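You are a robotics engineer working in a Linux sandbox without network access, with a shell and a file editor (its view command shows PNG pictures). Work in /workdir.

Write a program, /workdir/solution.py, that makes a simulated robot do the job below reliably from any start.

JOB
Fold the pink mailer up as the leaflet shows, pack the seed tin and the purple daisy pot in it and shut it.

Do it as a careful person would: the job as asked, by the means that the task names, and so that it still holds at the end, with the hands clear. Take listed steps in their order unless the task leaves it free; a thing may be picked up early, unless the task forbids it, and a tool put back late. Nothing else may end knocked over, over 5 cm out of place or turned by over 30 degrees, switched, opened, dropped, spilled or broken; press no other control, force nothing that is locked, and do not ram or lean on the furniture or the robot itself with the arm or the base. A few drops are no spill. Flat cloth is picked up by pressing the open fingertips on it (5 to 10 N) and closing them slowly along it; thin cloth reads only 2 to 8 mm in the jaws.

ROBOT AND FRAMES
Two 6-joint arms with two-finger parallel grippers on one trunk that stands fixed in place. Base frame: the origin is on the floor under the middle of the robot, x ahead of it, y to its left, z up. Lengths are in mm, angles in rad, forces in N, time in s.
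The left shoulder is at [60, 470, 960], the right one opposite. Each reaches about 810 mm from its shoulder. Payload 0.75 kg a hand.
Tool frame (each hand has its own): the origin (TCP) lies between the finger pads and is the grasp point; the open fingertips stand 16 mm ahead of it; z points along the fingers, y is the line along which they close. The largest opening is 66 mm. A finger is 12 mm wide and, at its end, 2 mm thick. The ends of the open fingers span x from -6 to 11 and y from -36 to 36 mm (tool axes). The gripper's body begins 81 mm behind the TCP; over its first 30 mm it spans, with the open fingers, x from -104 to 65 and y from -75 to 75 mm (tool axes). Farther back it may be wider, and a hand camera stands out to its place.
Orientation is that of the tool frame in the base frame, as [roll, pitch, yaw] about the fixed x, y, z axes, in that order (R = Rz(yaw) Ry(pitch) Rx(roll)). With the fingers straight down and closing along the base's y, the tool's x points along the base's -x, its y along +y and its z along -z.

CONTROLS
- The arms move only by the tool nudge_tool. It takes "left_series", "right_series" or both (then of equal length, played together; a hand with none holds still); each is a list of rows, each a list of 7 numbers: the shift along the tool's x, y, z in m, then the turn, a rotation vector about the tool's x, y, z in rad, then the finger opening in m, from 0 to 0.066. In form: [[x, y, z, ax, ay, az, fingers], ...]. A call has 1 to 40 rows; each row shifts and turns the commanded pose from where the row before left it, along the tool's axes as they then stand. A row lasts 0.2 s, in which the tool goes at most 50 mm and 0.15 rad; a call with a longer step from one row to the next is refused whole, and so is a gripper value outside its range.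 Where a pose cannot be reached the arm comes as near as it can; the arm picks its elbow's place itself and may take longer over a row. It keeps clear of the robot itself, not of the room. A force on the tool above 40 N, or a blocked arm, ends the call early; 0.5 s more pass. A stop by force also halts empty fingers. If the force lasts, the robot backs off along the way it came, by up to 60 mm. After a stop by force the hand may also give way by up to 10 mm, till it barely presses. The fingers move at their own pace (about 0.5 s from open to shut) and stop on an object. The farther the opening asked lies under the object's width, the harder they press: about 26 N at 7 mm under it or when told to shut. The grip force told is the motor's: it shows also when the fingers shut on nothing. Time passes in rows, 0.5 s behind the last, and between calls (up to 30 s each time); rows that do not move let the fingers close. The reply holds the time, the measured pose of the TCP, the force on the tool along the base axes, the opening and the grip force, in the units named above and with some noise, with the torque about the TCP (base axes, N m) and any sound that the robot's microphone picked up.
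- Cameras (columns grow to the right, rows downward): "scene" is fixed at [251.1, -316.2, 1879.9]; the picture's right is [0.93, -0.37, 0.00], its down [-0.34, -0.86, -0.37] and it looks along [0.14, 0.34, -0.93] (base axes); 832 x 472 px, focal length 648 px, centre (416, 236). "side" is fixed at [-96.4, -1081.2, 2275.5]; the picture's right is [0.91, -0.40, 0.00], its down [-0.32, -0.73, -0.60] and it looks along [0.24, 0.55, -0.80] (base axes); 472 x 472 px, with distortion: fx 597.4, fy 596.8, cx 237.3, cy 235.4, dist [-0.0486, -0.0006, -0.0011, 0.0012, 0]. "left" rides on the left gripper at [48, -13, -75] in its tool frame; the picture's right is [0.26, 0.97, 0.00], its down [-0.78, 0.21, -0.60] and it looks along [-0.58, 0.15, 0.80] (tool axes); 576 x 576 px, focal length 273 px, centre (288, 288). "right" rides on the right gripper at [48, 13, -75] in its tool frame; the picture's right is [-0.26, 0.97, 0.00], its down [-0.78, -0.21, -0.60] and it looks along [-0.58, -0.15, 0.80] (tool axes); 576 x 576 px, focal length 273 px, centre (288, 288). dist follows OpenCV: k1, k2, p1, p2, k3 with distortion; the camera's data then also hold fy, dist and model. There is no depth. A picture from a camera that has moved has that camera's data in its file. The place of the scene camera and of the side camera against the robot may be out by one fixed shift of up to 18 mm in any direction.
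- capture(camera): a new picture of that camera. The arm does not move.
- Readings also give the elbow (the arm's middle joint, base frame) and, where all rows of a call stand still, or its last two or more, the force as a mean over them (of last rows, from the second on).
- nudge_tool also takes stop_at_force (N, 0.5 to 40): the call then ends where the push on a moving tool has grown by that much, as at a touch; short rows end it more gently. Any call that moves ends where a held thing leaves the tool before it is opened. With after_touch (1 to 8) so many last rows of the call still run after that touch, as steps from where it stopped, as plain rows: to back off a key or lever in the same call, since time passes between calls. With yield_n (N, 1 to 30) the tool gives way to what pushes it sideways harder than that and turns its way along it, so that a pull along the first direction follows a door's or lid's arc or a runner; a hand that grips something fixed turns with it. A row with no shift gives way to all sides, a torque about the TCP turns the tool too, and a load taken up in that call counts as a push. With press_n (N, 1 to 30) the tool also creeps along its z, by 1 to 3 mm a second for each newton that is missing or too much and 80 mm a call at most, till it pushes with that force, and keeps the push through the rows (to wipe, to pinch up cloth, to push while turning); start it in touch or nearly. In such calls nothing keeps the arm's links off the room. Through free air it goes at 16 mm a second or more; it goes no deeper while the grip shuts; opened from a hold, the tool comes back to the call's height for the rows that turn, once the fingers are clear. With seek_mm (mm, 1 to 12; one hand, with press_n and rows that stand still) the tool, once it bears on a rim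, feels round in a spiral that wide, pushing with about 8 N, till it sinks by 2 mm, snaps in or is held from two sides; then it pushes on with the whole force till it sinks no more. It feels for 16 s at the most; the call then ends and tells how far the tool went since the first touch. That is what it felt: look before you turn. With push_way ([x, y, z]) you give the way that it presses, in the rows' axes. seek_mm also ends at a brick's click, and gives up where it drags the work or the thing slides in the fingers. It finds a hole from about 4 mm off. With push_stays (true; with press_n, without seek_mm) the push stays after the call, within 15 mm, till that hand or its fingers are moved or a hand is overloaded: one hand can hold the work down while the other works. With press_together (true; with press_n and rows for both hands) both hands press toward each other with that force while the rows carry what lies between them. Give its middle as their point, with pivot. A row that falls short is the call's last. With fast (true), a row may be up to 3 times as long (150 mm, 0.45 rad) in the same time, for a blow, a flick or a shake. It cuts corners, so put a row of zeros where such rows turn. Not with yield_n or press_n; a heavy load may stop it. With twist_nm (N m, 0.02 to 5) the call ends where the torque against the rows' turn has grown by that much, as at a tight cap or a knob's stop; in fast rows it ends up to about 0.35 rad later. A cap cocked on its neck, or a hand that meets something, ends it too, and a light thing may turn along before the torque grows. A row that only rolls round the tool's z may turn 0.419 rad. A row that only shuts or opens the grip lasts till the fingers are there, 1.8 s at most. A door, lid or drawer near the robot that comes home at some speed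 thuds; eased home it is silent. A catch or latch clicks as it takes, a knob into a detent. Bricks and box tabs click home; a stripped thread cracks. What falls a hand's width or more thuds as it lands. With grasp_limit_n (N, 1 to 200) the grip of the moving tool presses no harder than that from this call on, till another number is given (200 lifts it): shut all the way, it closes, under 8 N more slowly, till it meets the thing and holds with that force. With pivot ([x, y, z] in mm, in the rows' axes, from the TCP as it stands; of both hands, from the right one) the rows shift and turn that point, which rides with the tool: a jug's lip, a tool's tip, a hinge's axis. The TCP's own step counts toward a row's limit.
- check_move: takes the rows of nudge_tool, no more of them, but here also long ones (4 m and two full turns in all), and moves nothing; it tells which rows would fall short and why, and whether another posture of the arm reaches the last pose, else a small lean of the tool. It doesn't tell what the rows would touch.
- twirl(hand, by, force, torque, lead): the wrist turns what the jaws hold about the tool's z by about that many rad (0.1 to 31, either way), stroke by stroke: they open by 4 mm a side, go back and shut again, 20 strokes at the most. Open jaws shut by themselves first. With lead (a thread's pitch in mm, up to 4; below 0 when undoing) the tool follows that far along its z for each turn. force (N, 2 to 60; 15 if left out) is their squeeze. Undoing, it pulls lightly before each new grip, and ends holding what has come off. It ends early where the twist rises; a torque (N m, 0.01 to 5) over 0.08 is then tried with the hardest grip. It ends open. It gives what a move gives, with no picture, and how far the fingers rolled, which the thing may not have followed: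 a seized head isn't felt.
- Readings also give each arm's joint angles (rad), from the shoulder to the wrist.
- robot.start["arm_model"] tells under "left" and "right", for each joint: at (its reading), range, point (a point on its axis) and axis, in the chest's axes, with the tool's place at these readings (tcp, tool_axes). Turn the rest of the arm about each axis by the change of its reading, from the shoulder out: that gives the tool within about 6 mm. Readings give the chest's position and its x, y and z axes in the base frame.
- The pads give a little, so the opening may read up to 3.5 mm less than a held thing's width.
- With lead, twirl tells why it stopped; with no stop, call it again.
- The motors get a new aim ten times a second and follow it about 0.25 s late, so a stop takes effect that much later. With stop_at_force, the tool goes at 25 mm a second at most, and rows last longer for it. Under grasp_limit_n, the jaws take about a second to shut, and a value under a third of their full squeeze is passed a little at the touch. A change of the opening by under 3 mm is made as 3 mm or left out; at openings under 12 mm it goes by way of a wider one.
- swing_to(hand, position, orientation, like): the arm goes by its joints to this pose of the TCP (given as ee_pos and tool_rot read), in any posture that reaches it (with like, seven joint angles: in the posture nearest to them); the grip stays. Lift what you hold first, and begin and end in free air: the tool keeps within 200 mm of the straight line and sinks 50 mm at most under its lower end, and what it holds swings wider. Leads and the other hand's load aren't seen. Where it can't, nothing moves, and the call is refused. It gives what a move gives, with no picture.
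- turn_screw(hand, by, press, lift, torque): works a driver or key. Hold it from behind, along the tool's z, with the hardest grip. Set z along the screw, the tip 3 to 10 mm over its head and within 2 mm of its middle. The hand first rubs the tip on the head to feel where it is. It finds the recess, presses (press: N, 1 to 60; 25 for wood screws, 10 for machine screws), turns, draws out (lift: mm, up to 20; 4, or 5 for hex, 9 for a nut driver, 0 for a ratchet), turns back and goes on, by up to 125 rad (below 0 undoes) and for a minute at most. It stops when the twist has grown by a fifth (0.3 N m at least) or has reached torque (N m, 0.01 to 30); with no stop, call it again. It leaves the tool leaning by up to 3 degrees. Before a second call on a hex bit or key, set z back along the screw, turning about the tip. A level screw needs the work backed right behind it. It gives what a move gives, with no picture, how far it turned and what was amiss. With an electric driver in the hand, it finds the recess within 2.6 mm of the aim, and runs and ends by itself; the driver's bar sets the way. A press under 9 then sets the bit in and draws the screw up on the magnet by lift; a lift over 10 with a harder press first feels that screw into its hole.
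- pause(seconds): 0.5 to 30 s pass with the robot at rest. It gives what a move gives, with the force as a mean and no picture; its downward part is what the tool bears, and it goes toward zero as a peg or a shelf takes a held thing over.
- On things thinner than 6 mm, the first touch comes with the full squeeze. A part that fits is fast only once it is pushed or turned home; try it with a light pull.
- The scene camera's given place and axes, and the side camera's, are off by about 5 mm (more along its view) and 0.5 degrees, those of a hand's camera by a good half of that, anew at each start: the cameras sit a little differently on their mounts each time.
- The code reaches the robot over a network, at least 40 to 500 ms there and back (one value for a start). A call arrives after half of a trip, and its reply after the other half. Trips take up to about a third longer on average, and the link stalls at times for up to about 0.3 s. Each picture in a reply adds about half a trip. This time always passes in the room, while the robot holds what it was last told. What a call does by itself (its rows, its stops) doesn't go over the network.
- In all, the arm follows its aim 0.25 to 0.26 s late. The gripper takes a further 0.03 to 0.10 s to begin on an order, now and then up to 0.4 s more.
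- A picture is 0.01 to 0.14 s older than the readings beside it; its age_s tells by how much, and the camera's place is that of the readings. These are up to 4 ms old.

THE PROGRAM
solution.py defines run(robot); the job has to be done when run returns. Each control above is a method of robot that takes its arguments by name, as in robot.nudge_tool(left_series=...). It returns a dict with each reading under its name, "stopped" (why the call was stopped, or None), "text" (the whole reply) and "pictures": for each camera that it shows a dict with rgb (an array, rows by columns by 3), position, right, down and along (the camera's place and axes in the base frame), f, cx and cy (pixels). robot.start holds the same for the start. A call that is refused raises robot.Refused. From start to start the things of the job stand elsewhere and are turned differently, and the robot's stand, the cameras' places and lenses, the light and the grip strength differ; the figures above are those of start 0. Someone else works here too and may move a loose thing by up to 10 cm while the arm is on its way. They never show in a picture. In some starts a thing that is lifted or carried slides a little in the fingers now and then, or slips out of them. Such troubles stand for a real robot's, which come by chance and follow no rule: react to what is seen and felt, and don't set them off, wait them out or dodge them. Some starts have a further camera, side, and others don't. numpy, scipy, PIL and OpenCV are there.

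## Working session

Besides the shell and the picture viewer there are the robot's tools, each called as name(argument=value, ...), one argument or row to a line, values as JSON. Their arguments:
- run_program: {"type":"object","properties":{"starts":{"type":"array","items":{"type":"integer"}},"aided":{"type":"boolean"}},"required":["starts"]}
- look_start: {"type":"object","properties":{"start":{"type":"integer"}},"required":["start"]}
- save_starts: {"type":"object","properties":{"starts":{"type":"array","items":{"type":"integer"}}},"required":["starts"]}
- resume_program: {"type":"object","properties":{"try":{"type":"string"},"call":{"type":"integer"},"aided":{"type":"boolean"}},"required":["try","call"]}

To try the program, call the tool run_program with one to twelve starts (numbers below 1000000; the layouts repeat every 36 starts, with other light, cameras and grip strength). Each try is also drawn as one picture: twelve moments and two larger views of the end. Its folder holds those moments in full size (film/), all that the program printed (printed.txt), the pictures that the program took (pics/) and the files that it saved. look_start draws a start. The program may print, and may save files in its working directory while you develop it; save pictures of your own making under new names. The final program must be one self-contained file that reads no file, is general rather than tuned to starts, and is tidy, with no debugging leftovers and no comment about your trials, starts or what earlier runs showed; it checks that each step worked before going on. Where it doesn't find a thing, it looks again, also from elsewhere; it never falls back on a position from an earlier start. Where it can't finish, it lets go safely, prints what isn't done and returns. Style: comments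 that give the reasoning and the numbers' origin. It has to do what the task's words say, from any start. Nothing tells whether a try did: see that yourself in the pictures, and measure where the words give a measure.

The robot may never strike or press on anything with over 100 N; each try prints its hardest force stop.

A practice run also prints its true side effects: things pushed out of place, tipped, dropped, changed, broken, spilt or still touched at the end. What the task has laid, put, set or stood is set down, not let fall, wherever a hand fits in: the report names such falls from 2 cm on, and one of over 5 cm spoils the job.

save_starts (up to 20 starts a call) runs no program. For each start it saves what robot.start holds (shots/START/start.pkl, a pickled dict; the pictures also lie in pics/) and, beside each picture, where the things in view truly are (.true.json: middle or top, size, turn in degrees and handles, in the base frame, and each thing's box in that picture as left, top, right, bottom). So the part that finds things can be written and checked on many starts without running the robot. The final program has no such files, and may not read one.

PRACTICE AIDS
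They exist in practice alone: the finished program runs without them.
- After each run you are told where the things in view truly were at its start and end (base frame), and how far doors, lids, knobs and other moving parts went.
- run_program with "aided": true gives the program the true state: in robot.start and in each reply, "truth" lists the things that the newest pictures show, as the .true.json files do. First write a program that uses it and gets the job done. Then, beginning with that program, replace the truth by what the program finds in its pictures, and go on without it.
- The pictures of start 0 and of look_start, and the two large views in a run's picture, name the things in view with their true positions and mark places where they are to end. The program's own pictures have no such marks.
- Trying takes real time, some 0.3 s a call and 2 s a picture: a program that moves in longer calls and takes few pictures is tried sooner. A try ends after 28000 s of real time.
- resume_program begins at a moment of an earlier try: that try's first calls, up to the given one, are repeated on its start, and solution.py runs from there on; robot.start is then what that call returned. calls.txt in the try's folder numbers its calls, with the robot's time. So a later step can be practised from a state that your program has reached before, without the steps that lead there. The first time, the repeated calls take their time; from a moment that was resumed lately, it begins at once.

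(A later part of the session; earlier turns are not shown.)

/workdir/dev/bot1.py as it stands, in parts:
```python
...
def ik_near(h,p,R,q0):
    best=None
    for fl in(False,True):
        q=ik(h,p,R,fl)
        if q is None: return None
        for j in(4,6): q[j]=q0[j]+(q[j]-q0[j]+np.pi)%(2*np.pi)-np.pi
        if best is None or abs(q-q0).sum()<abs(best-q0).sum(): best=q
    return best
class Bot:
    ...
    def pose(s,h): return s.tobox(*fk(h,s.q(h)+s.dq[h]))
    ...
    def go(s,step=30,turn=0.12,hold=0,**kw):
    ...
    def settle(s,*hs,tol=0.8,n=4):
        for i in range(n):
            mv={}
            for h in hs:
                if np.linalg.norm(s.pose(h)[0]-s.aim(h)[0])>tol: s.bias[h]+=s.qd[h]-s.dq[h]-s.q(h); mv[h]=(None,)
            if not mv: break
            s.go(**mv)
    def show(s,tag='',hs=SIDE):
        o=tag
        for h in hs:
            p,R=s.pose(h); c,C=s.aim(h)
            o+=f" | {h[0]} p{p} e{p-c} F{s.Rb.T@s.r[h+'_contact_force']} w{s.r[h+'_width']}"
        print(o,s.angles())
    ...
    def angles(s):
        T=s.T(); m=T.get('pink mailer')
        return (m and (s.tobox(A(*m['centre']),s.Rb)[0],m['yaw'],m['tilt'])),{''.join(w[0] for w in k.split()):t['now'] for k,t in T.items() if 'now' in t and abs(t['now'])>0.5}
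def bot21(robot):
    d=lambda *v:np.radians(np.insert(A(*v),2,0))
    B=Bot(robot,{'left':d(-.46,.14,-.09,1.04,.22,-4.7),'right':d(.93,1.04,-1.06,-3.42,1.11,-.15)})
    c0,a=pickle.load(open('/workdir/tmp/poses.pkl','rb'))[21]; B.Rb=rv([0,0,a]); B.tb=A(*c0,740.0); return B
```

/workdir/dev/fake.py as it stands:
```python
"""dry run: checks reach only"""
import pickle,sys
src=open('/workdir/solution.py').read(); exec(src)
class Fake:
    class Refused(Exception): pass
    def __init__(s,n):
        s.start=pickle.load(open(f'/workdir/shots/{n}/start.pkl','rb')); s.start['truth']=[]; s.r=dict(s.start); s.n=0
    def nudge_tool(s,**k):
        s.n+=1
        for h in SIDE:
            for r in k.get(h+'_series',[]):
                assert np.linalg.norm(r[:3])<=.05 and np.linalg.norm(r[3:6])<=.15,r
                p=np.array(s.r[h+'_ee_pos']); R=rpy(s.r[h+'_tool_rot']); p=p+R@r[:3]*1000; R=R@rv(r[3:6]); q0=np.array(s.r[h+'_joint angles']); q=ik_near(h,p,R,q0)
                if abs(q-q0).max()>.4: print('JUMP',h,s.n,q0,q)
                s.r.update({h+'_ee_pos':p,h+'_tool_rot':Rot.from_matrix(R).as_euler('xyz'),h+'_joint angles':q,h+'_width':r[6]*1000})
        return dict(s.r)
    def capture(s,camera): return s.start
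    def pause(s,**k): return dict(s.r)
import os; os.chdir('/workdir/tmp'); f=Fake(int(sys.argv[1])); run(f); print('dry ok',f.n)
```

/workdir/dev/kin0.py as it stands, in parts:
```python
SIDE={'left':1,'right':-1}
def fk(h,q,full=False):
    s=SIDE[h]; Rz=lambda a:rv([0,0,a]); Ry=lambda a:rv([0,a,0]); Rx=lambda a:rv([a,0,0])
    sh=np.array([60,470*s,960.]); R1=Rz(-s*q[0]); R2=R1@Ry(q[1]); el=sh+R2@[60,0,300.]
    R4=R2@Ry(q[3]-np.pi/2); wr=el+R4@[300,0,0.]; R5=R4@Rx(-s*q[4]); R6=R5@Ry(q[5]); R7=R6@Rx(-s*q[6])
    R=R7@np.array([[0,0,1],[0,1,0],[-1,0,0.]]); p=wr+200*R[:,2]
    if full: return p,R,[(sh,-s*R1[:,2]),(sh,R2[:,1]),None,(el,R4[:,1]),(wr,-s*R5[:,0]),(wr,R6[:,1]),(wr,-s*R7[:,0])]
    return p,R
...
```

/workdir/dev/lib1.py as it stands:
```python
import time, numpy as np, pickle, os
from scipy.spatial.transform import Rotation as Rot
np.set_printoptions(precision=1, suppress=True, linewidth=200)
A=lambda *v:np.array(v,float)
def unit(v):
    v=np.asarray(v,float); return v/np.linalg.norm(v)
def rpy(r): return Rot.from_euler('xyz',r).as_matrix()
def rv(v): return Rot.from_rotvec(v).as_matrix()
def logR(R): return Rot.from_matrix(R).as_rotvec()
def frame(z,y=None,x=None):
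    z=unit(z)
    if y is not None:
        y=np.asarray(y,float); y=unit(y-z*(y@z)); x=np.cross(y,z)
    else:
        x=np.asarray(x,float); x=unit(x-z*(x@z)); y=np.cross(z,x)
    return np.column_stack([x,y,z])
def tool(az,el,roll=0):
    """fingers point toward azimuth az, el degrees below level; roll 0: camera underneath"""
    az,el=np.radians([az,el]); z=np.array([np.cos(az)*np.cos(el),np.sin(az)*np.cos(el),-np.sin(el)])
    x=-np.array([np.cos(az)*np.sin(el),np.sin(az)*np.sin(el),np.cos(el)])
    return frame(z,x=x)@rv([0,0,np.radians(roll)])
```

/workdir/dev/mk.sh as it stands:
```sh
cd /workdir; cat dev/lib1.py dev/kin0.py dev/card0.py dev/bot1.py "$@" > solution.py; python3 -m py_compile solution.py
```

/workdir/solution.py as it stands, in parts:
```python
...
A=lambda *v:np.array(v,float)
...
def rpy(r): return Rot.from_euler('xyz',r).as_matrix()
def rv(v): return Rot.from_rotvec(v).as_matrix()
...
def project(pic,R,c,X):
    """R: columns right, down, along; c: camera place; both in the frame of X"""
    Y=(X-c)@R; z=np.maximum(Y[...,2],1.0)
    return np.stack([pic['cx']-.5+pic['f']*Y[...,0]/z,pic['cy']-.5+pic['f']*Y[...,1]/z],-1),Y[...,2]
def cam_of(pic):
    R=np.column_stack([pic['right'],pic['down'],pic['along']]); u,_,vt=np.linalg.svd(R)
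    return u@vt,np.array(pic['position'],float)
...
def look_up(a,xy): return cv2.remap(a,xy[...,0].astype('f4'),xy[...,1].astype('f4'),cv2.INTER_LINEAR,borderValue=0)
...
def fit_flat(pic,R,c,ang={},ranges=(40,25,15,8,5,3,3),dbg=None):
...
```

run_program(
  starts=[21],
  aided=true,
)

```text
start 21: the program ran to its end; ended at 86 s after 52 calls; force stops 0; side effects: none; picture: runs/006_start21/film.png
truly, at the start (base frame, mm): pink mailer middle [344.0, 71.0, 741.0], turned -89.0 degrees; seed tin middle [460.0, -129.0, 749.0], turned 55.0 degrees; pink mailer inside top [348.0, 71.0, 743.0], turned -89.0 degrees; purple daisy pot middle [611.0, -109.0, 758.0], turned -142.0 degrees; pink mailer left back ear middle [427.0, 176.0, 741.0], turned to 0.0 degrees (shut 90.0, open 0.0); pink mailer left outer wall middle [342.0, 187.0, 741.0], turned to -0.0 degrees (shut 90.0, open 0.0); pink mailer left wall top middle [341.0, 223.0, 741.0], turned to 0.0 degrees (shut 90.0, open 0.0); pink mailer back wall middle [430.0, 73.0, 741.0], turned to -0.0 degrees (shut 90.0, open 0.0); pink mailer left inner wall middle [341.0, 258.0, 741.0], turned to 0.0 degrees (shut 90.0, open 0.0); pink mailer left front ear middle [257.0, 174.0, 741.0], turned to -0.0 degrees (shut 90.0, open 0.0); pink mailer left lid wing middle [514.0, 170.0, 741.0], turned to 0.0 degrees (shut 90.0, open 0.0); pink mailer front wall middle [258.0, 70.0, 741.0], turned to -0.0 degrees (shut 90.0, open 0.0); pink mailer lid middle [515.0, 74.0, 741.0], turned to -0.0 degrees (shut 90.0, open 0.0); pink mailer right back ear middle [430.0, -31.0, 741.0], turned to 0.0 degrees (shut 90.0, open 0.0); pink mailer right outer wall middle [345.0, -45.0, 741.0], turned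 to -0.0 degrees (shut 90.0, open 0.0); pink mailer right lid wing middle [517.0, -22.0, 741.0], turned to 0.0 degrees (shut 90.0, open 0.0)
truly, at the end (base frame, mm): pink mailer middle [344.0, 71.0, 741.0], turned -89.0 degrees; seed tin middle [460.0, -129.0, 749.0], turned 55.0 degrees; pink mailer inside top [348.0, 71.0, 743.0], turned -89.0 degrees; purple daisy pot middle [611.0, -109.0, 758.0], turned -142.0 degrees; pink mailer back wall middle [430.0, 73.0, 741.0], turned to -0.0 degrees (shut 90.0, open 0.0); pink mailer left back ear middle [427.0, 176.0, 741.0], turned to 0.0 degrees (shut 90.0, open 0.0); pink mailer left outer wall middle [342.0, 187.0, 741.0], turned to -0.0 degrees (shut 90.0, open 0.0); pink mailer right back ear middle [430.0, -31.0, 741.0], turned to 0.0 degrees (shut 90.0, open 0.0); pink mailer lid middle [515.0, 74.0, 741.0], turned to -0.0 degrees (shut 90.0, open 0.0); pink mailer front wall middle [258.0, 70.0, 741.0], turned to -0.0 degrees (shut 90.0, open 0.0); pink mailer right outer wall middle [345.0, -45.0, 741.0], turned to -0.0 degrees (shut 90.0, open 0.0); pink mailer left wall top middle [341.0, 223.0, 741.0], turned to 0.0 degrees (shut 90.0, open 0.0); pink mailer left lid wing middle [514.0, 170.0, 741.0], turned to 0.0 degrees (shut 90.0, open 0.0); pink mailer left front ear middle [257.0, 174.0, 741.0], turned to -0.0 degrees (shut 90.0, open 0.0); pink mailer right lid wing middle [517.0, -22.0, 741.0], turned to 0.0 degrees (shut 90.0, open 0.0); pink mailer right wall top middle [346.0, -80.0, 741.0], turned to 0.0 degrees (shut 90.0, open 0.0)
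truly, parts that move: pink mailer left back ear turns from 90 (shut) to 0 (open) degrees: 0 at the start, 0 to 0 on the way, 0 at the end; pink mailer left outer wall turns from 90 (shut) to 0 (open) degrees: -0 at the start, -0 to -0 on the way, -0 at the end; pink mailer left wall top turns from 90 (shut) to 0 (open) degrees: 0 at the start, 0 to 0 on the way, 0 at the end; pink mailer back wall turns from 90 (shut) to 0 (open) degrees: -0 at the start, -0 to -0 on the way, -0 at the end; pink mailer left inner wall turns from 90 (shut) to 0 (open) degrees: 0 at the start, 0 to 0 on the way, 0 at the end; pink mailer left front ear turns from 90 (shut) to 0 (open) degrees: -0 at the start, -0 to -0 on the way, -0 at the end; pink mailer left lid wing turns from 90 (shut) to 0 (open) degrees: 0 at the start, 0 to 0 on the way, 0 at the end; pink mailer front wall turns from 90 (shut) to 0 (open) degrees: -0 at the start, -0 to -0 on the way, -0 at the end
```

```bash
cd /workdir; cat > tmp/t.py <<'E'
exec(open('solution.py').read())
data,log=pickle.load(open('runs/006_start21/hand.pkl','rb'))
ims=[(255*(d[3]['rgb'][:400,:,::-1]/255.)**.6).astype('u1') for d in data]
sel=[0,2,4,6,8,10,11,13,15,17,19,21]
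cv2.imwrite('tmp/a.png',cv2.resize(np.vstack([np.hstack([ims[i] for i in sel[k:k+3]]) for k in range(0,12,3)]),None,fx=.85,fy=.85,interpolation=cv2.INTER_AREA))
np.set_printoptions(precision=1)
for h,qc,q,dqd,F,T in log: print(h[0],np.delete(1000*(qc-q),2),np.delete(np.sign(np.round(dqd,4)),2).astype(int))
E
python3 tmp/t.py | head -32
```

```text
l [  1.3 -16.7 -12.1   8.2   5.9  -9.9] [ 1 -1 -1  1 -1 -1]
r [  3.9   0.1   0.8  26.3  -8.1 -11.7] [ 1  1 -1  1 -1 -1]
r [  3.6  -2.  -24.4  10.8  17.6   6.9] [ 1  1 -1 -1  1 -1]
r [  3.   -9.7 -15.9  14.7   9.5   9. ] [0 0 0 0 0 0]
r [  3.1 -10.5 -11.   23.6   9.8   0.9] [0 0 0 0 0 1]
r [  2.8 -10.8 -10.4  20.1  10.9   7.9] [0 0 0 0 0 1]
r [  3.2 -11.3  -7.9  20.5  10.7   1.3] [0 0 0 0 0 1]
r [  2.7 -10.7  -8.   22.4  12.6  -1.3] [0 0 0 0 0 1]
r [  3.  -11.5  -7.1  22.   10.7   4.7] [0 0 0 0 0 1]
r [  3.2 -12.3  -6.   19.6   8.2   1.1] [0 0 0 0 0 1]
r [  3.6 -12.7  -5.4  18.8   8.1  -0.1] [0 0 0 0 0 1]
r [  3.2 -12.3  -5.4  20.2  11.9   0.3] [0 0 0 0 0 1]
r [  3.7 -13.4  -4.4  16.    8.7   9.2] [0 0 0 0 0 1]
r [  3.6 -13.3  -5.8  16.7   9.1  12.7] [0 0 0 0 0 1]
r [  4.  -13.8  -4.7  23.6   7.9  -1.4] [0 0 0 0 0 0]
r [  3.6 -13.2  -5.7  22.9   9.5  -4.3] [ 0  0  0  0  0 -1]
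r [  3.9 -13.4  -6.9  14.5  11.    4.5] [ 0  0  0  0  0 -1]
r [  4.6 -14.8  -5.8  18.3   7.7  -0.7] [ 0  0  0  0  0 -1]
r [  4.5 -15.5  -4.   25.7   7.9  -6.2] [ 0  0  0  0  0 -1]
r [  4.8 -15.8  -2.5  23.8   7.3   1. ] [ 0  0  0  0  0 -1]
l [ -8.3   0.5 -21.6  10.6  14.8  -8.5] [-1  1 -1  1  1 -1]
r [  4.5 -23.7 -26.3  14.7  -3.8  13. ] [ 1  1 -1 -1 -1  1]
r [  4.3 -22.1 -16.3   7.8   8.5  20. ] [0 0 0 0 0 1]
r [  4.  -22.  -14.5  14.6   9.4   8.2] [0 0 0 0 0 1]
r [  3.7 -21.  -14.8   9.2   9.5  12.8] [0 0 0 0 0 1]
r [  3.6 -20.9 -13.4  15.9   7.7  12.9] [0 0 0 0 0 1]
r [  3.7 -21.  -11.8  22.1   7.5   1.2] [0 0 0 0 0 1]
r [  4.4 -21.7 -12.1   9.9   7.4  18.1] [0 0 0 0 0 1]
```

View /workdir/tmp/a.png

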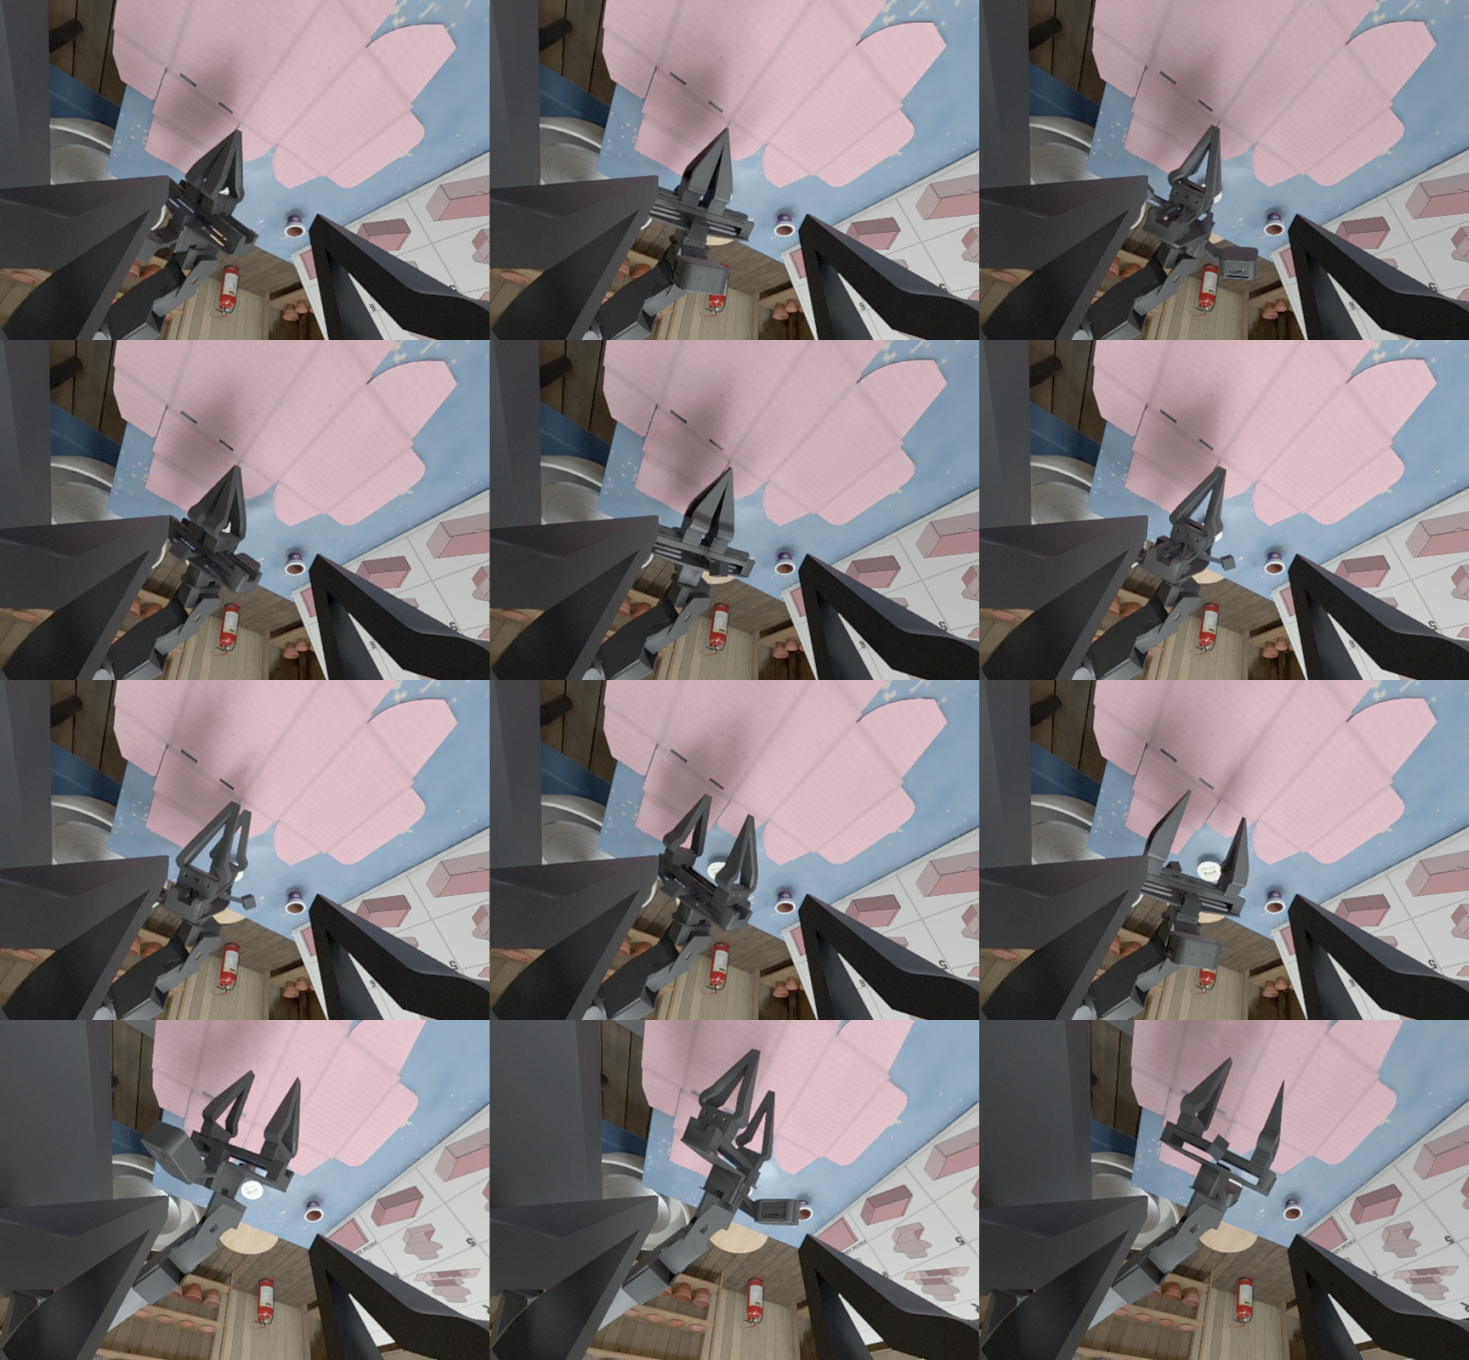

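```bash
cd /workdir; cat > tmp/hull.py <<'E'
exec(open('solution.py').read())
data,log=pickle.load(open('runs/006_start21/hand.pkl','rb'))
cal=pickle.load(open('runs/005_start21/cal.pkl','rb')); h,r,pic=cal[0]; R,c=cam_of(pic); Q=rpy(r['left_tool_rot'])
Rm=rv(np.radians([.06,-.23,0]))@np.mean([rpy(r['left_tool_rot']).T@cam_of(p)[0] for h,r,p in cal if h=='left'],0); cm=A(48.49+1.49,-12.71+.97,-75.88-1.98)
def carve(sel,G):
    cnt=np.zeros(G.shape[:-1],'i2')
    for i in sel:
        (pl,Rl),(pr,Rr),w,pic=data[i]; R=Rl@Rm; c=pl+Rl@cm
        R,c,n,e=fit_flat(pic,R,c-[0,0,.75],ranges=(4,3,3)); c=c+[0,0,.75]
        im=pic['rgb'].astype('f4'); bg=((im.max(2)>120)|((im[...,2]-im[...,0]>22)&(im.max(2)>70))|((im[...,0]-im[...,2]>18)&(im.max(2)>45))).astype('f4')
        xy,z=project(pic,R,c,G@Rr.T+pr); cnt+=(look_up(bg,xy.reshape(len(G),-1,2)).reshape(cnt.shape)>.5)
    return cnt<1
g=np.stack(np.meshgrid(np.arange(-40,40.1,.5),np.arange(-66,66.1,.5),np.arange(-84,22,2.),indexing='ij'),-1).astype('f4')
for name,sel in(('closed',range(11)),('open',range(11,24))):
    H=carve(sel,g); print(name)
    for k,z in list(enumerate(g[0,0,:,2]))[::-1]:
        if z>=6 or z%10==0:
            P=g[:,:,k][H[:,:,k]]
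            if len(P): Pp=P[P[:,1]>(0 if name=='open' else -99)]; Pm=P[P[:,1]<0]; print(z,'x',P[:,0].min(),P[:,0].max(),'y',*( (Pp[:,1].min(),Pp[:,1].max()) if len(Pp) else ()),*((Pm[:,1].min(),Pm[:,1].max()) if len(Pm) and name=='open' else ()))
g=np.stack(np.meshgrid(np.arange(-130,90.1,2),np.arange(-90,90.1,2),np.arange(-170,22,2.),indexing='ij'),-1).astype('f4')
H=carve(range(11,24),g); im=np.vstack([H.any(1).T[::-1].T,H.any(0).T[::-1].T]).T
cv2.imwrite('tmp/a.png',cv2.resize(255-im.astype('u1')*200,None,fx=4,fy=4,interpolation=0))
E
python3 tmp/hull.py
```

```text
closed
18.0 x 0.0 0.0 y -1.0 -1.0
14.0 x -2.0 6.5 y -2.5 1.0
12.0 x -3.0 7.5 y -2.5 1.5
10.0 x -3.5 8.5 y -3.5 2.5
8.0 x -4.0 9.0 y -4.5 3.5
6.0 x -5.0 10.0 y -5.0 4.5
0.0 x -8.5 12.0 y -8.0 8.0
-10.0 x -14.0 15.0 y -13.0 12.5
-20.0 x -19.0 18.5 y -18.5 18.5
-30.0 x -23.5 21.5 y -23.5 23.5
-40.0 x -29.0 26.0 y -27.0 26.5
-50.0 x -30.0 29.5 y -29.0 29.0
-60.0 x -29.5 27.5 y -28.0 28.0
-70.0 x -27.5 27.0 y -33.0 32.0
-80.0 x -29.5 28.5 y -66.0 66.0
open
10.0 x 0.5 6.5 y 34.5 35.0 -35.5 -34.0
8.0 x -0.5 8.0 y 35.0 36.5 -36.5 -34.0
6.0 x -2.5 8.5 y 35.0 37.5 -38.0 -34.5
0.0 x -6.0 10.5 y 35.0 40.5 -41.5 -34.0
-10.0 x -11.0 12.5 y 35.0 46.0 -46.5 -33.5
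-20.0 x -15.5 15.0 y 36.0 50.0 -52.0 -34.0
-30.0 x -20.5 20.0 y 36.5 55.0 -56.0 -36.0
-40.0 x -25.0 21.0 y 37.5 57.0 -60.5 -37.0
-50.0 x -28.0 27.0 y 39.5 61.0 -61.0 -38.0
-60.0 x -25.0 23.0 y 39.0 58.5 -61.0 -33.5
-70.0 x -21.0 20.0 y 39.0 60.0 -66.0 -36.5
-80.0 x -35.0 30.0 y 0.5 66.0 -66.0 -0.5
```

View /workdir/tmp/a.png

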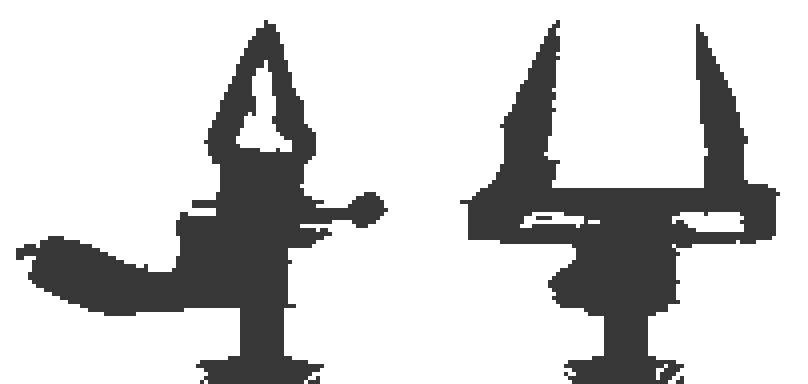

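```bash
cd /workdir; cat > dev/e4.py <<'E'
def at(P,R,loc,w=None): return (A(*P)-R@A(*loc),R,w)
def run(robot):
    B=bot21(robot); TIP=(2.5,0,16)
    try:
        Rr=tool(75,55,0); Rl=tool(-90,35,90); LOW=(2.5,36*np.sign(-Rl[2,1]),16); print(LOW)
        B.go(right=([0,-300,150],tool(60,70,0),0),left=at((0,240,120),Rl,LOW,66))
        B.go(right=at((0,-20,30),Rr,TIP),left=at((0,232,25),Rl,LOW)); B.settle('left','right'); B.show('above')
        for z in(12,6,3,0,-3,-6):
            B.go(right=at((0,-20,z),Rr,TIP),left=at((0,232,z),Rl,LOW)); 
            print(z,[ (B.pose(h)[0]+B.pose(h)[1]@l, B.r[h+'_contact_force']) for h,l in(('left',LOW),('right',TIP))])
        def sh(t):
            print(t,B.pose('left')[0]+B.pose('left')[1]@LOW,B.r['left_contact_force'],B.angles())
        for v in(226,222,219,216,213,210,205):
            B.go(left=at((0,v,-4),Rl,LOW),step=3); sh(f'v{v}')
        for v,z in((205,2),(205,6),(205,12),(202,25),(195,45)):
            B.go(left=at((0,v,z),Rl,LOW),step=3); sh(f'z{z}')
    finally: pickle.dump(B.log,open('log.pkl','wb'))
E
sh dev/mk.sh dev/e4.py; python3 dev/fake.py 21 | tail -3
```

```text
(2.5, np.float64(-36.0), 16)Traceback (most recent call last):
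  File "/workdir/dev/fake.py", line 19, in <module>
    import os; os.chdir('/workdir/tmp'); f=Fake(int(sys.argv[1])); run(f); print('dry ok',f.n)
                                                                   ~~~^^^
  File "<string>", line 202, in run
  File "<string>", line 163, in go
RuntimeError: unreachable left [ -2.5 232.5 158.7] [ 0.2 -0.1  0.   2.5  1.4  0.7 -3.3]
```

run_program(
  starts=[21],
  aided=true,
)

```text
start 21: the program crashed; ended at 0 s after 0 calls; force stops 0; side effects: none; picture: runs/007_start21/film.png
truly, at the start (base frame, mm): pink mailer middle [344.0, 71.0, 741.0], turned -89.0 degrees; seed tin middle [460.0, -129.0, 749.0], turned 55.0 degrees; pink mailer inside top [348.0, 71.0, 743.0], turned -89.0 degrees; purple daisy pot middle [611.0, -109.0, 758.0], turned -142.0 degrees; pink mailer left back ear middle [427.0, 176.0, 741.0], turned to 0.0 degrees (shut 90.0, open 0.0); pink mailer left outer wall middle [342.0, 187.0, 741.0], turned to -0.0 degrees (shut 90.0, open 0.0); pink mailer left wall top middle [341.0, 223.0, 741.0], turned to 0.0 degrees (shut 90.0, open 0.0); pink mailer back wall middle [430.0, 73.0, 741.0], turned to -0.0 degrees (shut 90.0, open 0.0); pink mailer left inner wall middle [341.0, 258.0, 741.0], turned to 0.0 degrees (shut 90.0, open 0.0); pink mailer left front ear middle [257.0, 174.0, 741.0], turned to -0.0 degrees (shut 90.0, open 0.0); pink mailer left lid wing middle [514.0, 170.0, 741.0], turned to 0.0 degrees (shut 90.0, open 0.0); pink mailer front wall middle [258.0, 70.0, 741.0], turned to -0.0 degrees (shut 90.0, open 0.0); pink mailer lid middle [515.0, 74.0, 741.0], turned to -0.0 degrees (shut 90.0, open 0.0); pink mailer right back ear middle [430.0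, -31.0, 741.0], turned to 0.0 degrees (shut 90.0, open 0.0); pink mailer right outer wall middle [345.0, -45.0, 741.0], turned to -0.0 degrees (shut 90.0, open 0.0); pink mailer right lid wing middle [517.0, -22.0, 741.0], turned to 0.0 degrees (shut 90.0, open 0.0)
truly, at the end (base frame, mm): pink mailer middle [344.0, 71.0, 741.0], turned -89.0 degrees; seed tin middle [460.0, -129.0, 749.0], turned 55.0 degrees; pink mailer inside top [348.0, 71.0, 743.0], turned -89.0 degrees; purple daisy pot middle [611.0, -109.0, 758.0], turned -142.0 degrees; pink mailer left back ear middle [427.0, 176.0, 741.0], turned to 0.0 degrees (shut 90.0, open 0.0); pink mailer left outer wall middle [342.0, 187.0, 741.0], turned to -0.0 degrees (shut 90.0, open 0.0); pink mailer left wall top middle [341.0, 223.0, 741.0], turned to 0.0 degrees (shut 90.0, open 0.0); pink mailer back wall middle [430.0, 73.0, 741.0], turned to -0.0 degrees (shut 90.0, open 0.0); pink mailer left inner wall middle [341.0, 258.0, 741.0], turned to 0.0 degrees (shut 90.0, open 0.0); pink mailer left front ear middle [257.0, 174.0, 741.0], turned to -0.0 degrees (shut 90.0, open 0.0); pink mailer left lid wing middle [514.0, 170.0, 741.0], turned to 0.0 degrees (shut 90.0, open 0.0); pink mailer front wall middle [258.0, 70.0, 741.0], turned to -0.0 degrees (shut 90.0, open 0.0); pink mailer lid middle [515.0, 74.0, 741.0], turned to -0.0 degrees (shut 90.0, open 0.0); pink mailer right back ear middle [430.0, -31.0, 741.0], turned to 0.0 degrees (shut 90.0, open 0.0); pink mailer right outer wall middle [345.0, -45.0, 741.0], turned to -0.0 degrees (shut 90.0, open 0.0); pink mailer right lid wing middle [517.0, -22.0, 741.0], turned to 0.0 degrees (shut 90.0, open 0.0)
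truly, parts that move: pink mailer left back ear turns from 90 (shut) to 0 (open) degrees: 0 at the start, 0 to 0 on the way, 0 at the end; pink mailer left outer wall turns from 90 (shut) to 0 (open) degrees: -0 at the start, -0 to -0 on the way, -0 at the end; pink mailer left wall top turns from 90 (shut) to 0 (open) degrees: 0 at the start, 0 to 0 on the way, 0 at the end; pink mailer back wall turns from 90 (shut) to 0 (open) degrees: -0 at the start, -0 to -0 on the way, -0 at the end; pink mailer left inner wall turns from 90 (shut) to 0 (open) degrees: 0 at the start, 0 to 0 on the way, 0 at the end; pink mailer left front ear turns from 90 (shut) to 0 (open) degrees: -0 at the start, -0 to -0 on the way, -0 at the end; pink mailer left lid wing turns from 90 (shut) to 0 (open) degrees: 0 at the start, 0 to 0 on the way, 0 at the end; pink mailer front wall turns from 90 (shut) to 0 (open) degrees: -0 at the start, -0 to -0 on the way, -0 at the end
(2.5, np.float64(-36.0), 16)
Traceback (most recent call last):
  File "solution.py", line 202, in run
    B.go(right=([0,-300,150],tool(60,70,0),0),left=at((0,240,120),Rl,LOW,66))
    ~~~~^^^^^^^^^^^^^^^^^^^^^^^^^^^^^^^^^^^^^^^^^^^^^^^^^^^^^^^^^^^^^^^^^^^^^
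  File "solution.py", line 163, in go
    if q is None or (q-s.dq[h]<LIM[:,0]-1e-6).any() or (q-s.dq[h]>LIM[:,1]+1e-6).any(): raise RuntimeError(f'unreachable {h} {p1} {q}')
                                                                                        ^^^^^^^^^^^^^^^^^^^^^^^^^^^^^^^^^^^^^^^^^^^^^^^
RuntimeError: unreachable left [ -2.5 232.5 158.7] [ 0.2 -0.1  0.   2.5  1.4  0.7 -3.3]
```

```bash
cd /workdir; sed -i 's/tool(-90,35,90)/tool(-90,35,-90)/' dev/e4.py; sh dev/mk.sh dev/e4.py; python3 dev/fake.py 21 | tail -3
```

```text
z25 [ -0. 202.  25.] [-0.2, 0.2, 0.3] (None, {})
z45 [ -0. 195.  45.] [-0.2, 0.2, 0.3] (None, {})
dry ok 20
```

run_program(
  starts=[21],
  aided=true,
)

```text
start 21: the program ran to its end; ended at 35 s after 24 calls; force stops 0; side effects: none; picture: runs/008_start21/film.png
truly, at the start (base frame, mm): pink mailer middle [344.0, 71.0, 741.0], turned -89.0 degrees; seed tin middle [460.0, -129.0, 749.0], turned 55.0 degrees; pink mailer inside top [348.0, 71.0, 743.0], turned -89.0 degrees; purple daisy pot middle [611.0, -109.0, 758.0], turned -142.0 degrees; pink mailer left back ear middle [427.0, 176.0, 741.0], turned to 0.0 degrees (shut 90.0, open 0.0); pink mailer left outer wall middle [342.0, 187.0, 741.0], turned to -0.0 degrees (shut 90.0, open 0.0); pink mailer left wall top middle [341.0, 223.0, 741.0], turned to 0.0 degrees (shut 90.0, open 0.0); pink mailer back wall middle [430.0, 73.0, 741.0], turned to -0.0 degrees (shut 90.0, open 0.0); pink mailer left inner wall middle [341.0, 258.0, 741.0], turned to 0.0 degrees (shut 90.0, open 0.0); pink mailer left front ear middle [257.0, 174.0, 741.0], turned to -0.0 degrees (shut 90.0, open 0.0); pink mailer left lid wing middle [514.0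, 170.0, 741.0], turned to 0.0 degrees (shut 90.0, open 0.0); pink mailer front wall middle [258.0, 70.0, 741.0], turned to -0.0 degrees (shut 90.0, open 0.0); pink mailer lid middle [515.0, 74.0, 741.0], turned to -0.0 degrees (shut 90.0, open 0.0); pink mailer right back ear middle [430.0, -31.0, 741.0], turned to 0.0 degrees (shut 90.0, open 0.0); pink mailer right outer wall middle [345.0, -45.0, 741.0], turned to -0.0 degrees (shut 90.0, open 0.0); pink mailer right lid wing middle [517.0, -22.0, 741.0], turned to 0.0 degrees (shut 90.0, open 0.0)
truly, at the end (base frame, mm): pink mailer middle [344.0, 55.0, 742.0], turned -86.0 degrees; seed tin middle [460.0, -129.0, 749.0], turned 55.0 degrees; pink mailer inside top [348.0, 55.0, 743.0], turned -86.0 degrees; purple daisy pot middle [611.0, -109.0, 758.0], turned -142.0 degrees; pink mailer left inner wall middle [332.0, 242.0, 742.0], turned to 0.0 degrees (shut 90.0, open 0.0); pink mailer back wall middle [431.0, 61.0, 742.0], turned to -0.0 degrees (shut 90.0, open 0.0); pink mailer front wall middle [258.0, 49.0, 742.0], turned to -0.0 degrees (shut 90.0, open 0.0); pink mailer left wall top middle [334.0, 206.0, 742.0], turned to 0.0 degrees (shut 90.0, open 0.0); pink mailer right outer wall middle [352.0, -61.0, 742.0], turned to -0.0 degrees (shut 90.0, open 0.0); pink mailer left outer wall middle [337.0, 171.0, 742.0], turned to -0.0 degrees (shut 90.0, open 0.0); pink mailer right back ear middle [436.0, -43.0, 742.0], turned to 0.0 degrees (shut 90.0, open 0.0); pink mailer right front ear middle [266.0, -54.0, 742.0], turned to 0.0 degrees (shut 90.0, open 0.0); pink mailer left back ear middle [422.0, 164.0, 742.0], turned to 0.0 degrees (shut 90.0, open 0.0); pink mailer left front ear middle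 [253.0, 153.0, 742.0], turned to 0.0 degrees (shut 90.0, open 0.0); pink mailer right wall top middle [355.0, -97.0, 742.0], turned to 0.0 degrees (shut 90.0, open 0.0); pink mailer lid middle [516.0, 66.0, 742.0], turned to 0.0 degrees (shut 90.0, open 0.0)
truly, parts that move: pink mailer left back ear turns from 90 (shut) to 0 (open) degrees: 0 at the start, 0 to 0 on the way, 0 at the end; pink mailer left outer wall turns from 90 (shut) to 0 (open) degrees: -0 at the start, -0 to -0 on the way, -0 at the end; pink mailer left wall top turns from 90 (shut) to 0 (open) degrees: 0 at the start, 0 to 0 on the way, 0 at the end; pink mailer back wall turns from 90 (shut) to 0 (open) degrees: -0 at the start, -0 to -0 on the way, -0 at the end; pink mailer left inner wall turns from 90 (shut) to 0 (open) degrees: 0 at the start, 0 to 0 on the way, 0 at the end; pink mailer left front ear turns from 90 (shut) to 0 (open) degrees: -0 at the start, -0 to -0 on the way, 0 at the end; pink mailer left lid wing turns from 90 (shut) to 0 (open) degrees: 0 at the start, 0 to 0 on the way, 0 at the end; pink mailer front wall turns from 90 (shut) to 0 (open) degrees: -0 at the start, -0 to -0 on the way, -0 at the end
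(2.5, np.float64(36.0), 16)
above | l p[  3.2 224.6  63. ] e[ 0.7  0.2 -0.7] F[ 1.3 -0.4 -2. ] w66.1 | r p[ -4.  -26.3  42.8] e[-2.1  0.5 -1.8] F[ 1.   2.6 -4.5] w0.0 ((array([ 0.3, -0.3,  1. ]), -89.0, 0), {})
12 [(array([ -0.3, 232.3,  13.7]), [-2.1, 1.0, 3.0]), (array([  0.5, -15.7,  26.8]), [-3.2, -4.0, 3.7])]
6 [(array([ -0.8, 232.5,   7.4]), [-3.3, 0.8, 2.9]), (array([  0.2, -15.5,  20.5]), [-3.4, -4.6, 3.7])]
3 [(array([ -1.2, 232.4,   3.4]), [-2.4, 1.2, 3.9]), (array([  0.7, -16.5,  17.2]), [-4.5, -5.6, 2.7])]
0 [(array([ -1.4, 232.2,   0.7]), [-2.8, 0.1, 2.9]), (array([  1.6, -15.7,  14.3]), [-4.5, -5.5, 2.6])]
-3 [(array([ -1.3, 232.3,  -1.7]), [-4.7, 2.5, 8.8]), (array([  1.6, -15.3,  11.7]), [-3.0, -4.1, 3.3])]
-6 [(array([ -1.1, 232.4,  -2. ]), [-5.4, 4.0, 14.1]), (array([  1.7, -15.2,   9.8]), [-2.9, -3.4, 3.7])]
v226 [ -0.5 231.9  -1.8] [-5.1, 8.7, 10.5] ((array([ 0.3, -0.3,  1. ]), -89.0, 0), {})
v222 [  1.4 230.   -1.5] [-4.4, 10.2, 12.3] ((array([ 0.3, -0.3,  1. ]), -89.0, 0), {})
v219 [  2.5 228.1  -1.7] [-6.3, 11.8, 12.1] ((array([ 0.3, -0.3,  1. ]), -89.0, 0), {})
v216 [  4.2 225.4  -1.9] [-4.5, 9.6, 10.5] ((array([ 0.3, -0.3,  1. ]), -89.0, 0), {})
v213 [  4.8 223.8  -1.8] [-3.4, 11.9, 12.0] ((array([ 0.3, -0.3,  1. ]), -89.0, 0), {})
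v210 [  5.5 221.1  -1.8] [-5.2, 11.9, 14.9] ((array([ 0.3, -0.3,  1. ]), -89.0, 0), {})
v205 [  1.4 204.5  -1.7] [-2.8, 1.1, 5.3] ((array([  0. , -16.3,   2. ]), -86.0, 0), {})
z2 [  1.1 204.6  -1.6] [3.5, -1.2, -4.2] ((array([  0. , -16.3,   2. ]), -86.0, 0), {})
z6 [ -0.  205.4   1.2] [3.4, -0.5, -6.8] ((array([  0. , -16.3,   2. ]), -86.0, 0), {})
z12 [ -0.1 205.2   6.5] [3.1, -0.6, -6.3] ((array([  0. , -16.3,   2. ]), -86.0, 0), {})
z25 [  1.1 204.6  18.7] [3.6, -1.2, -6.2] ((array([  0. , -16.3,   2. ]), -86.0, 0), {})
z45 [  1.4 197.8  41.3] [3.5, 0.8, -5.0] ((array([  0. , -16.3,   2. ]), -86.0, 0), {})
```

```bash
cd /workdir; cat $(ls -d runs/* | tail -1)/printed.txt
```

```text
(2.5, np.float64(36.0), 16)
above | l p[  3.2 224.6  63. ] e[ 0.7  0.2 -0.7] F[ 1.3 -0.4 -2. ] w66.1 | r p[ -4.  -26.3  42.8] e[-2.1  0.5 -1.8] F[ 1.   2.6 -4.5] w0.0 ((array([ 0.3, -0.3,  1. ]), -89.0, 0), {})
12 [(array([ -0.3, 232.3,  13.7]), [-2.1, 1.0, 3.0]), (array([  0.5, -15.7,  26.8]), [-3.2, -4.0, 3.7])]
6 [(array([ -0.8, 232.5,   7.4]), [-3.3, 0.8, 2.9]), (array([  0.2, -15.5,  20.5]), [-3.4, -4.6, 3.7])]
3 [(array([ -1.2, 232.4,   3.4]), [-2.4, 1.2, 3.9]), (array([  0.7, -16.5,  17.2]), [-4.5, -5.6, 2.7])]
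0 [(array([ -1.4, 232.2,   0.7]), [-2.8, 0.1, 2.9]), (array([  1.6, -15.7,  14.3]), [-4.5, -5.5, 2.6])]
-3 [(array([ -1.3, 232.3,  -1.7]), [-4.7, 2.5, 8.8]), (array([  1.6, -15.3,  11.7]), [-3.0, -4.1, 3.3])]
-6 [(array([ -1.1, 232.4,  -2. ]), [-5.4, 4.0, 14.1]), (array([  1.7, -15.2,   9.8]), [-2.9, -3.4, 3.7])]
v226 [ -0.5 231.9  -1.8] [-5.1, 8.7, 10.5] ((array([ 0.3, -0.3,  1. ]), -89.0, 0), {})
v222 [  1.4 230.   -1.5] [-4.4, 10.2, 12.3] ((array([ 0.3, -0.3,  1. ]), -89.0, 0), {})
v219 [  2.5 228.1  -1.7] [-6.3, 11.8, 12.1] ((array([ 0.3, -0.3,  1. ]), -89.0, 0), {})
v216 [  4.2 225.4  -1.9] [-4.5, 9.6, 10.5] ((array([ 0.3, -0.3,  1. ]), -89.0, 0), {})
v213 [  4.8 223.8  -1.8] [-3.4, 11.9, 12.0] ((array([ 0.3, -0.3,  1. ]), -89.0, 0), {})
v210 [  5.5 221.1  -1.8] [-5.2, 11.9, 14.9] ((array([ 0.3, -0.3,  1. ]), -89.0, 0), {})
v205 [  1.4 204.5  -1.7] [-2.8, 1.1, 5.3] ((array([  0. , -16.3,   2. ]), -86.0, 0), {})
z2 [  1.1 204.6  -1.6] [3.5, -1.2, -4.2] ((array([  0. , -16.3,   2. ]), -86.0, 0), {})
z6 [ -0.  205.4   1.2] [3.4, -0.5, -6.8] ((array([  0. , -16.3,   2. ]), -86.0, 0), {})
z12 [ -0.1 205.2   6.5] [3.1, -0.6, -6.3] ((array([  0. , -16.3,   2. ]), -86.0, 0), {})
z25 [  1.1 204.6  18.7] [3.6, -1.2, -6.2] ((array([  0. , -16.3,   2. ]), -86.0, 0), {})
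z45 [  1.4 197.8  41.3] [3.5, 0.8, -5.0] ((array([  0. , -16.3,   2. ]), -86.0, 0), {})
```

```bash
cd /workdir; cat > dev/e5.py <<'E'
def run(robot):
    B=Bot(robot); rng=np.random.default_rng(1); D=[]
    q0={h:B.q(h) for h in SIDE}
    def rec():
        r=B.r; D.append({h:(B.qc[h].copy(),B.q(h),B.qd[h].copy(),r[h+'_contact_force'],r[h+'_torque'],r['time']) for h in SIDE})
    rec()
    try:
        for (x,y,z,az,el,ro) in [(330,200,900,-60,60,0),(480,170,880,-60,50,40),(300,300,880,-70,75,-60),(330,150,860,-90,45,-90)]:
            B.go(**{h:([x,s*y,z],tool(s*az,el,s*ro),0) for h,s in SIDE.items()}); rec()
            for i in range(8):
                mv={}
                for h,s in SIDE.items():
                    q=ik_near(h,A(x,s*y,z),tool(s*az,el,s*ro),B.qd[h]); dq=rng.choice([-1,1],7)*rng.uniform(.01,.05,7)*[1,1,0,1,2,2,2]; mv[h]=fk(h,q+dq)
                B.go(**mv); rec()
                if i==7:
                    for k in range(3): B.r=robot.pause(seconds=[.5,1,4][k]); rec()
    finally: pickle.dump(D,open('log.pkl','wb'))
E
sh dev/mk.sh dev/e5.py; python3 dev/fake.py 21 | tail -3;python3 dev/fake.py 5 | tail -3;python3 dev/fake.py 30 | tail -3
```

```text
dry ok 36
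dry ok 36
dry ok 36
```

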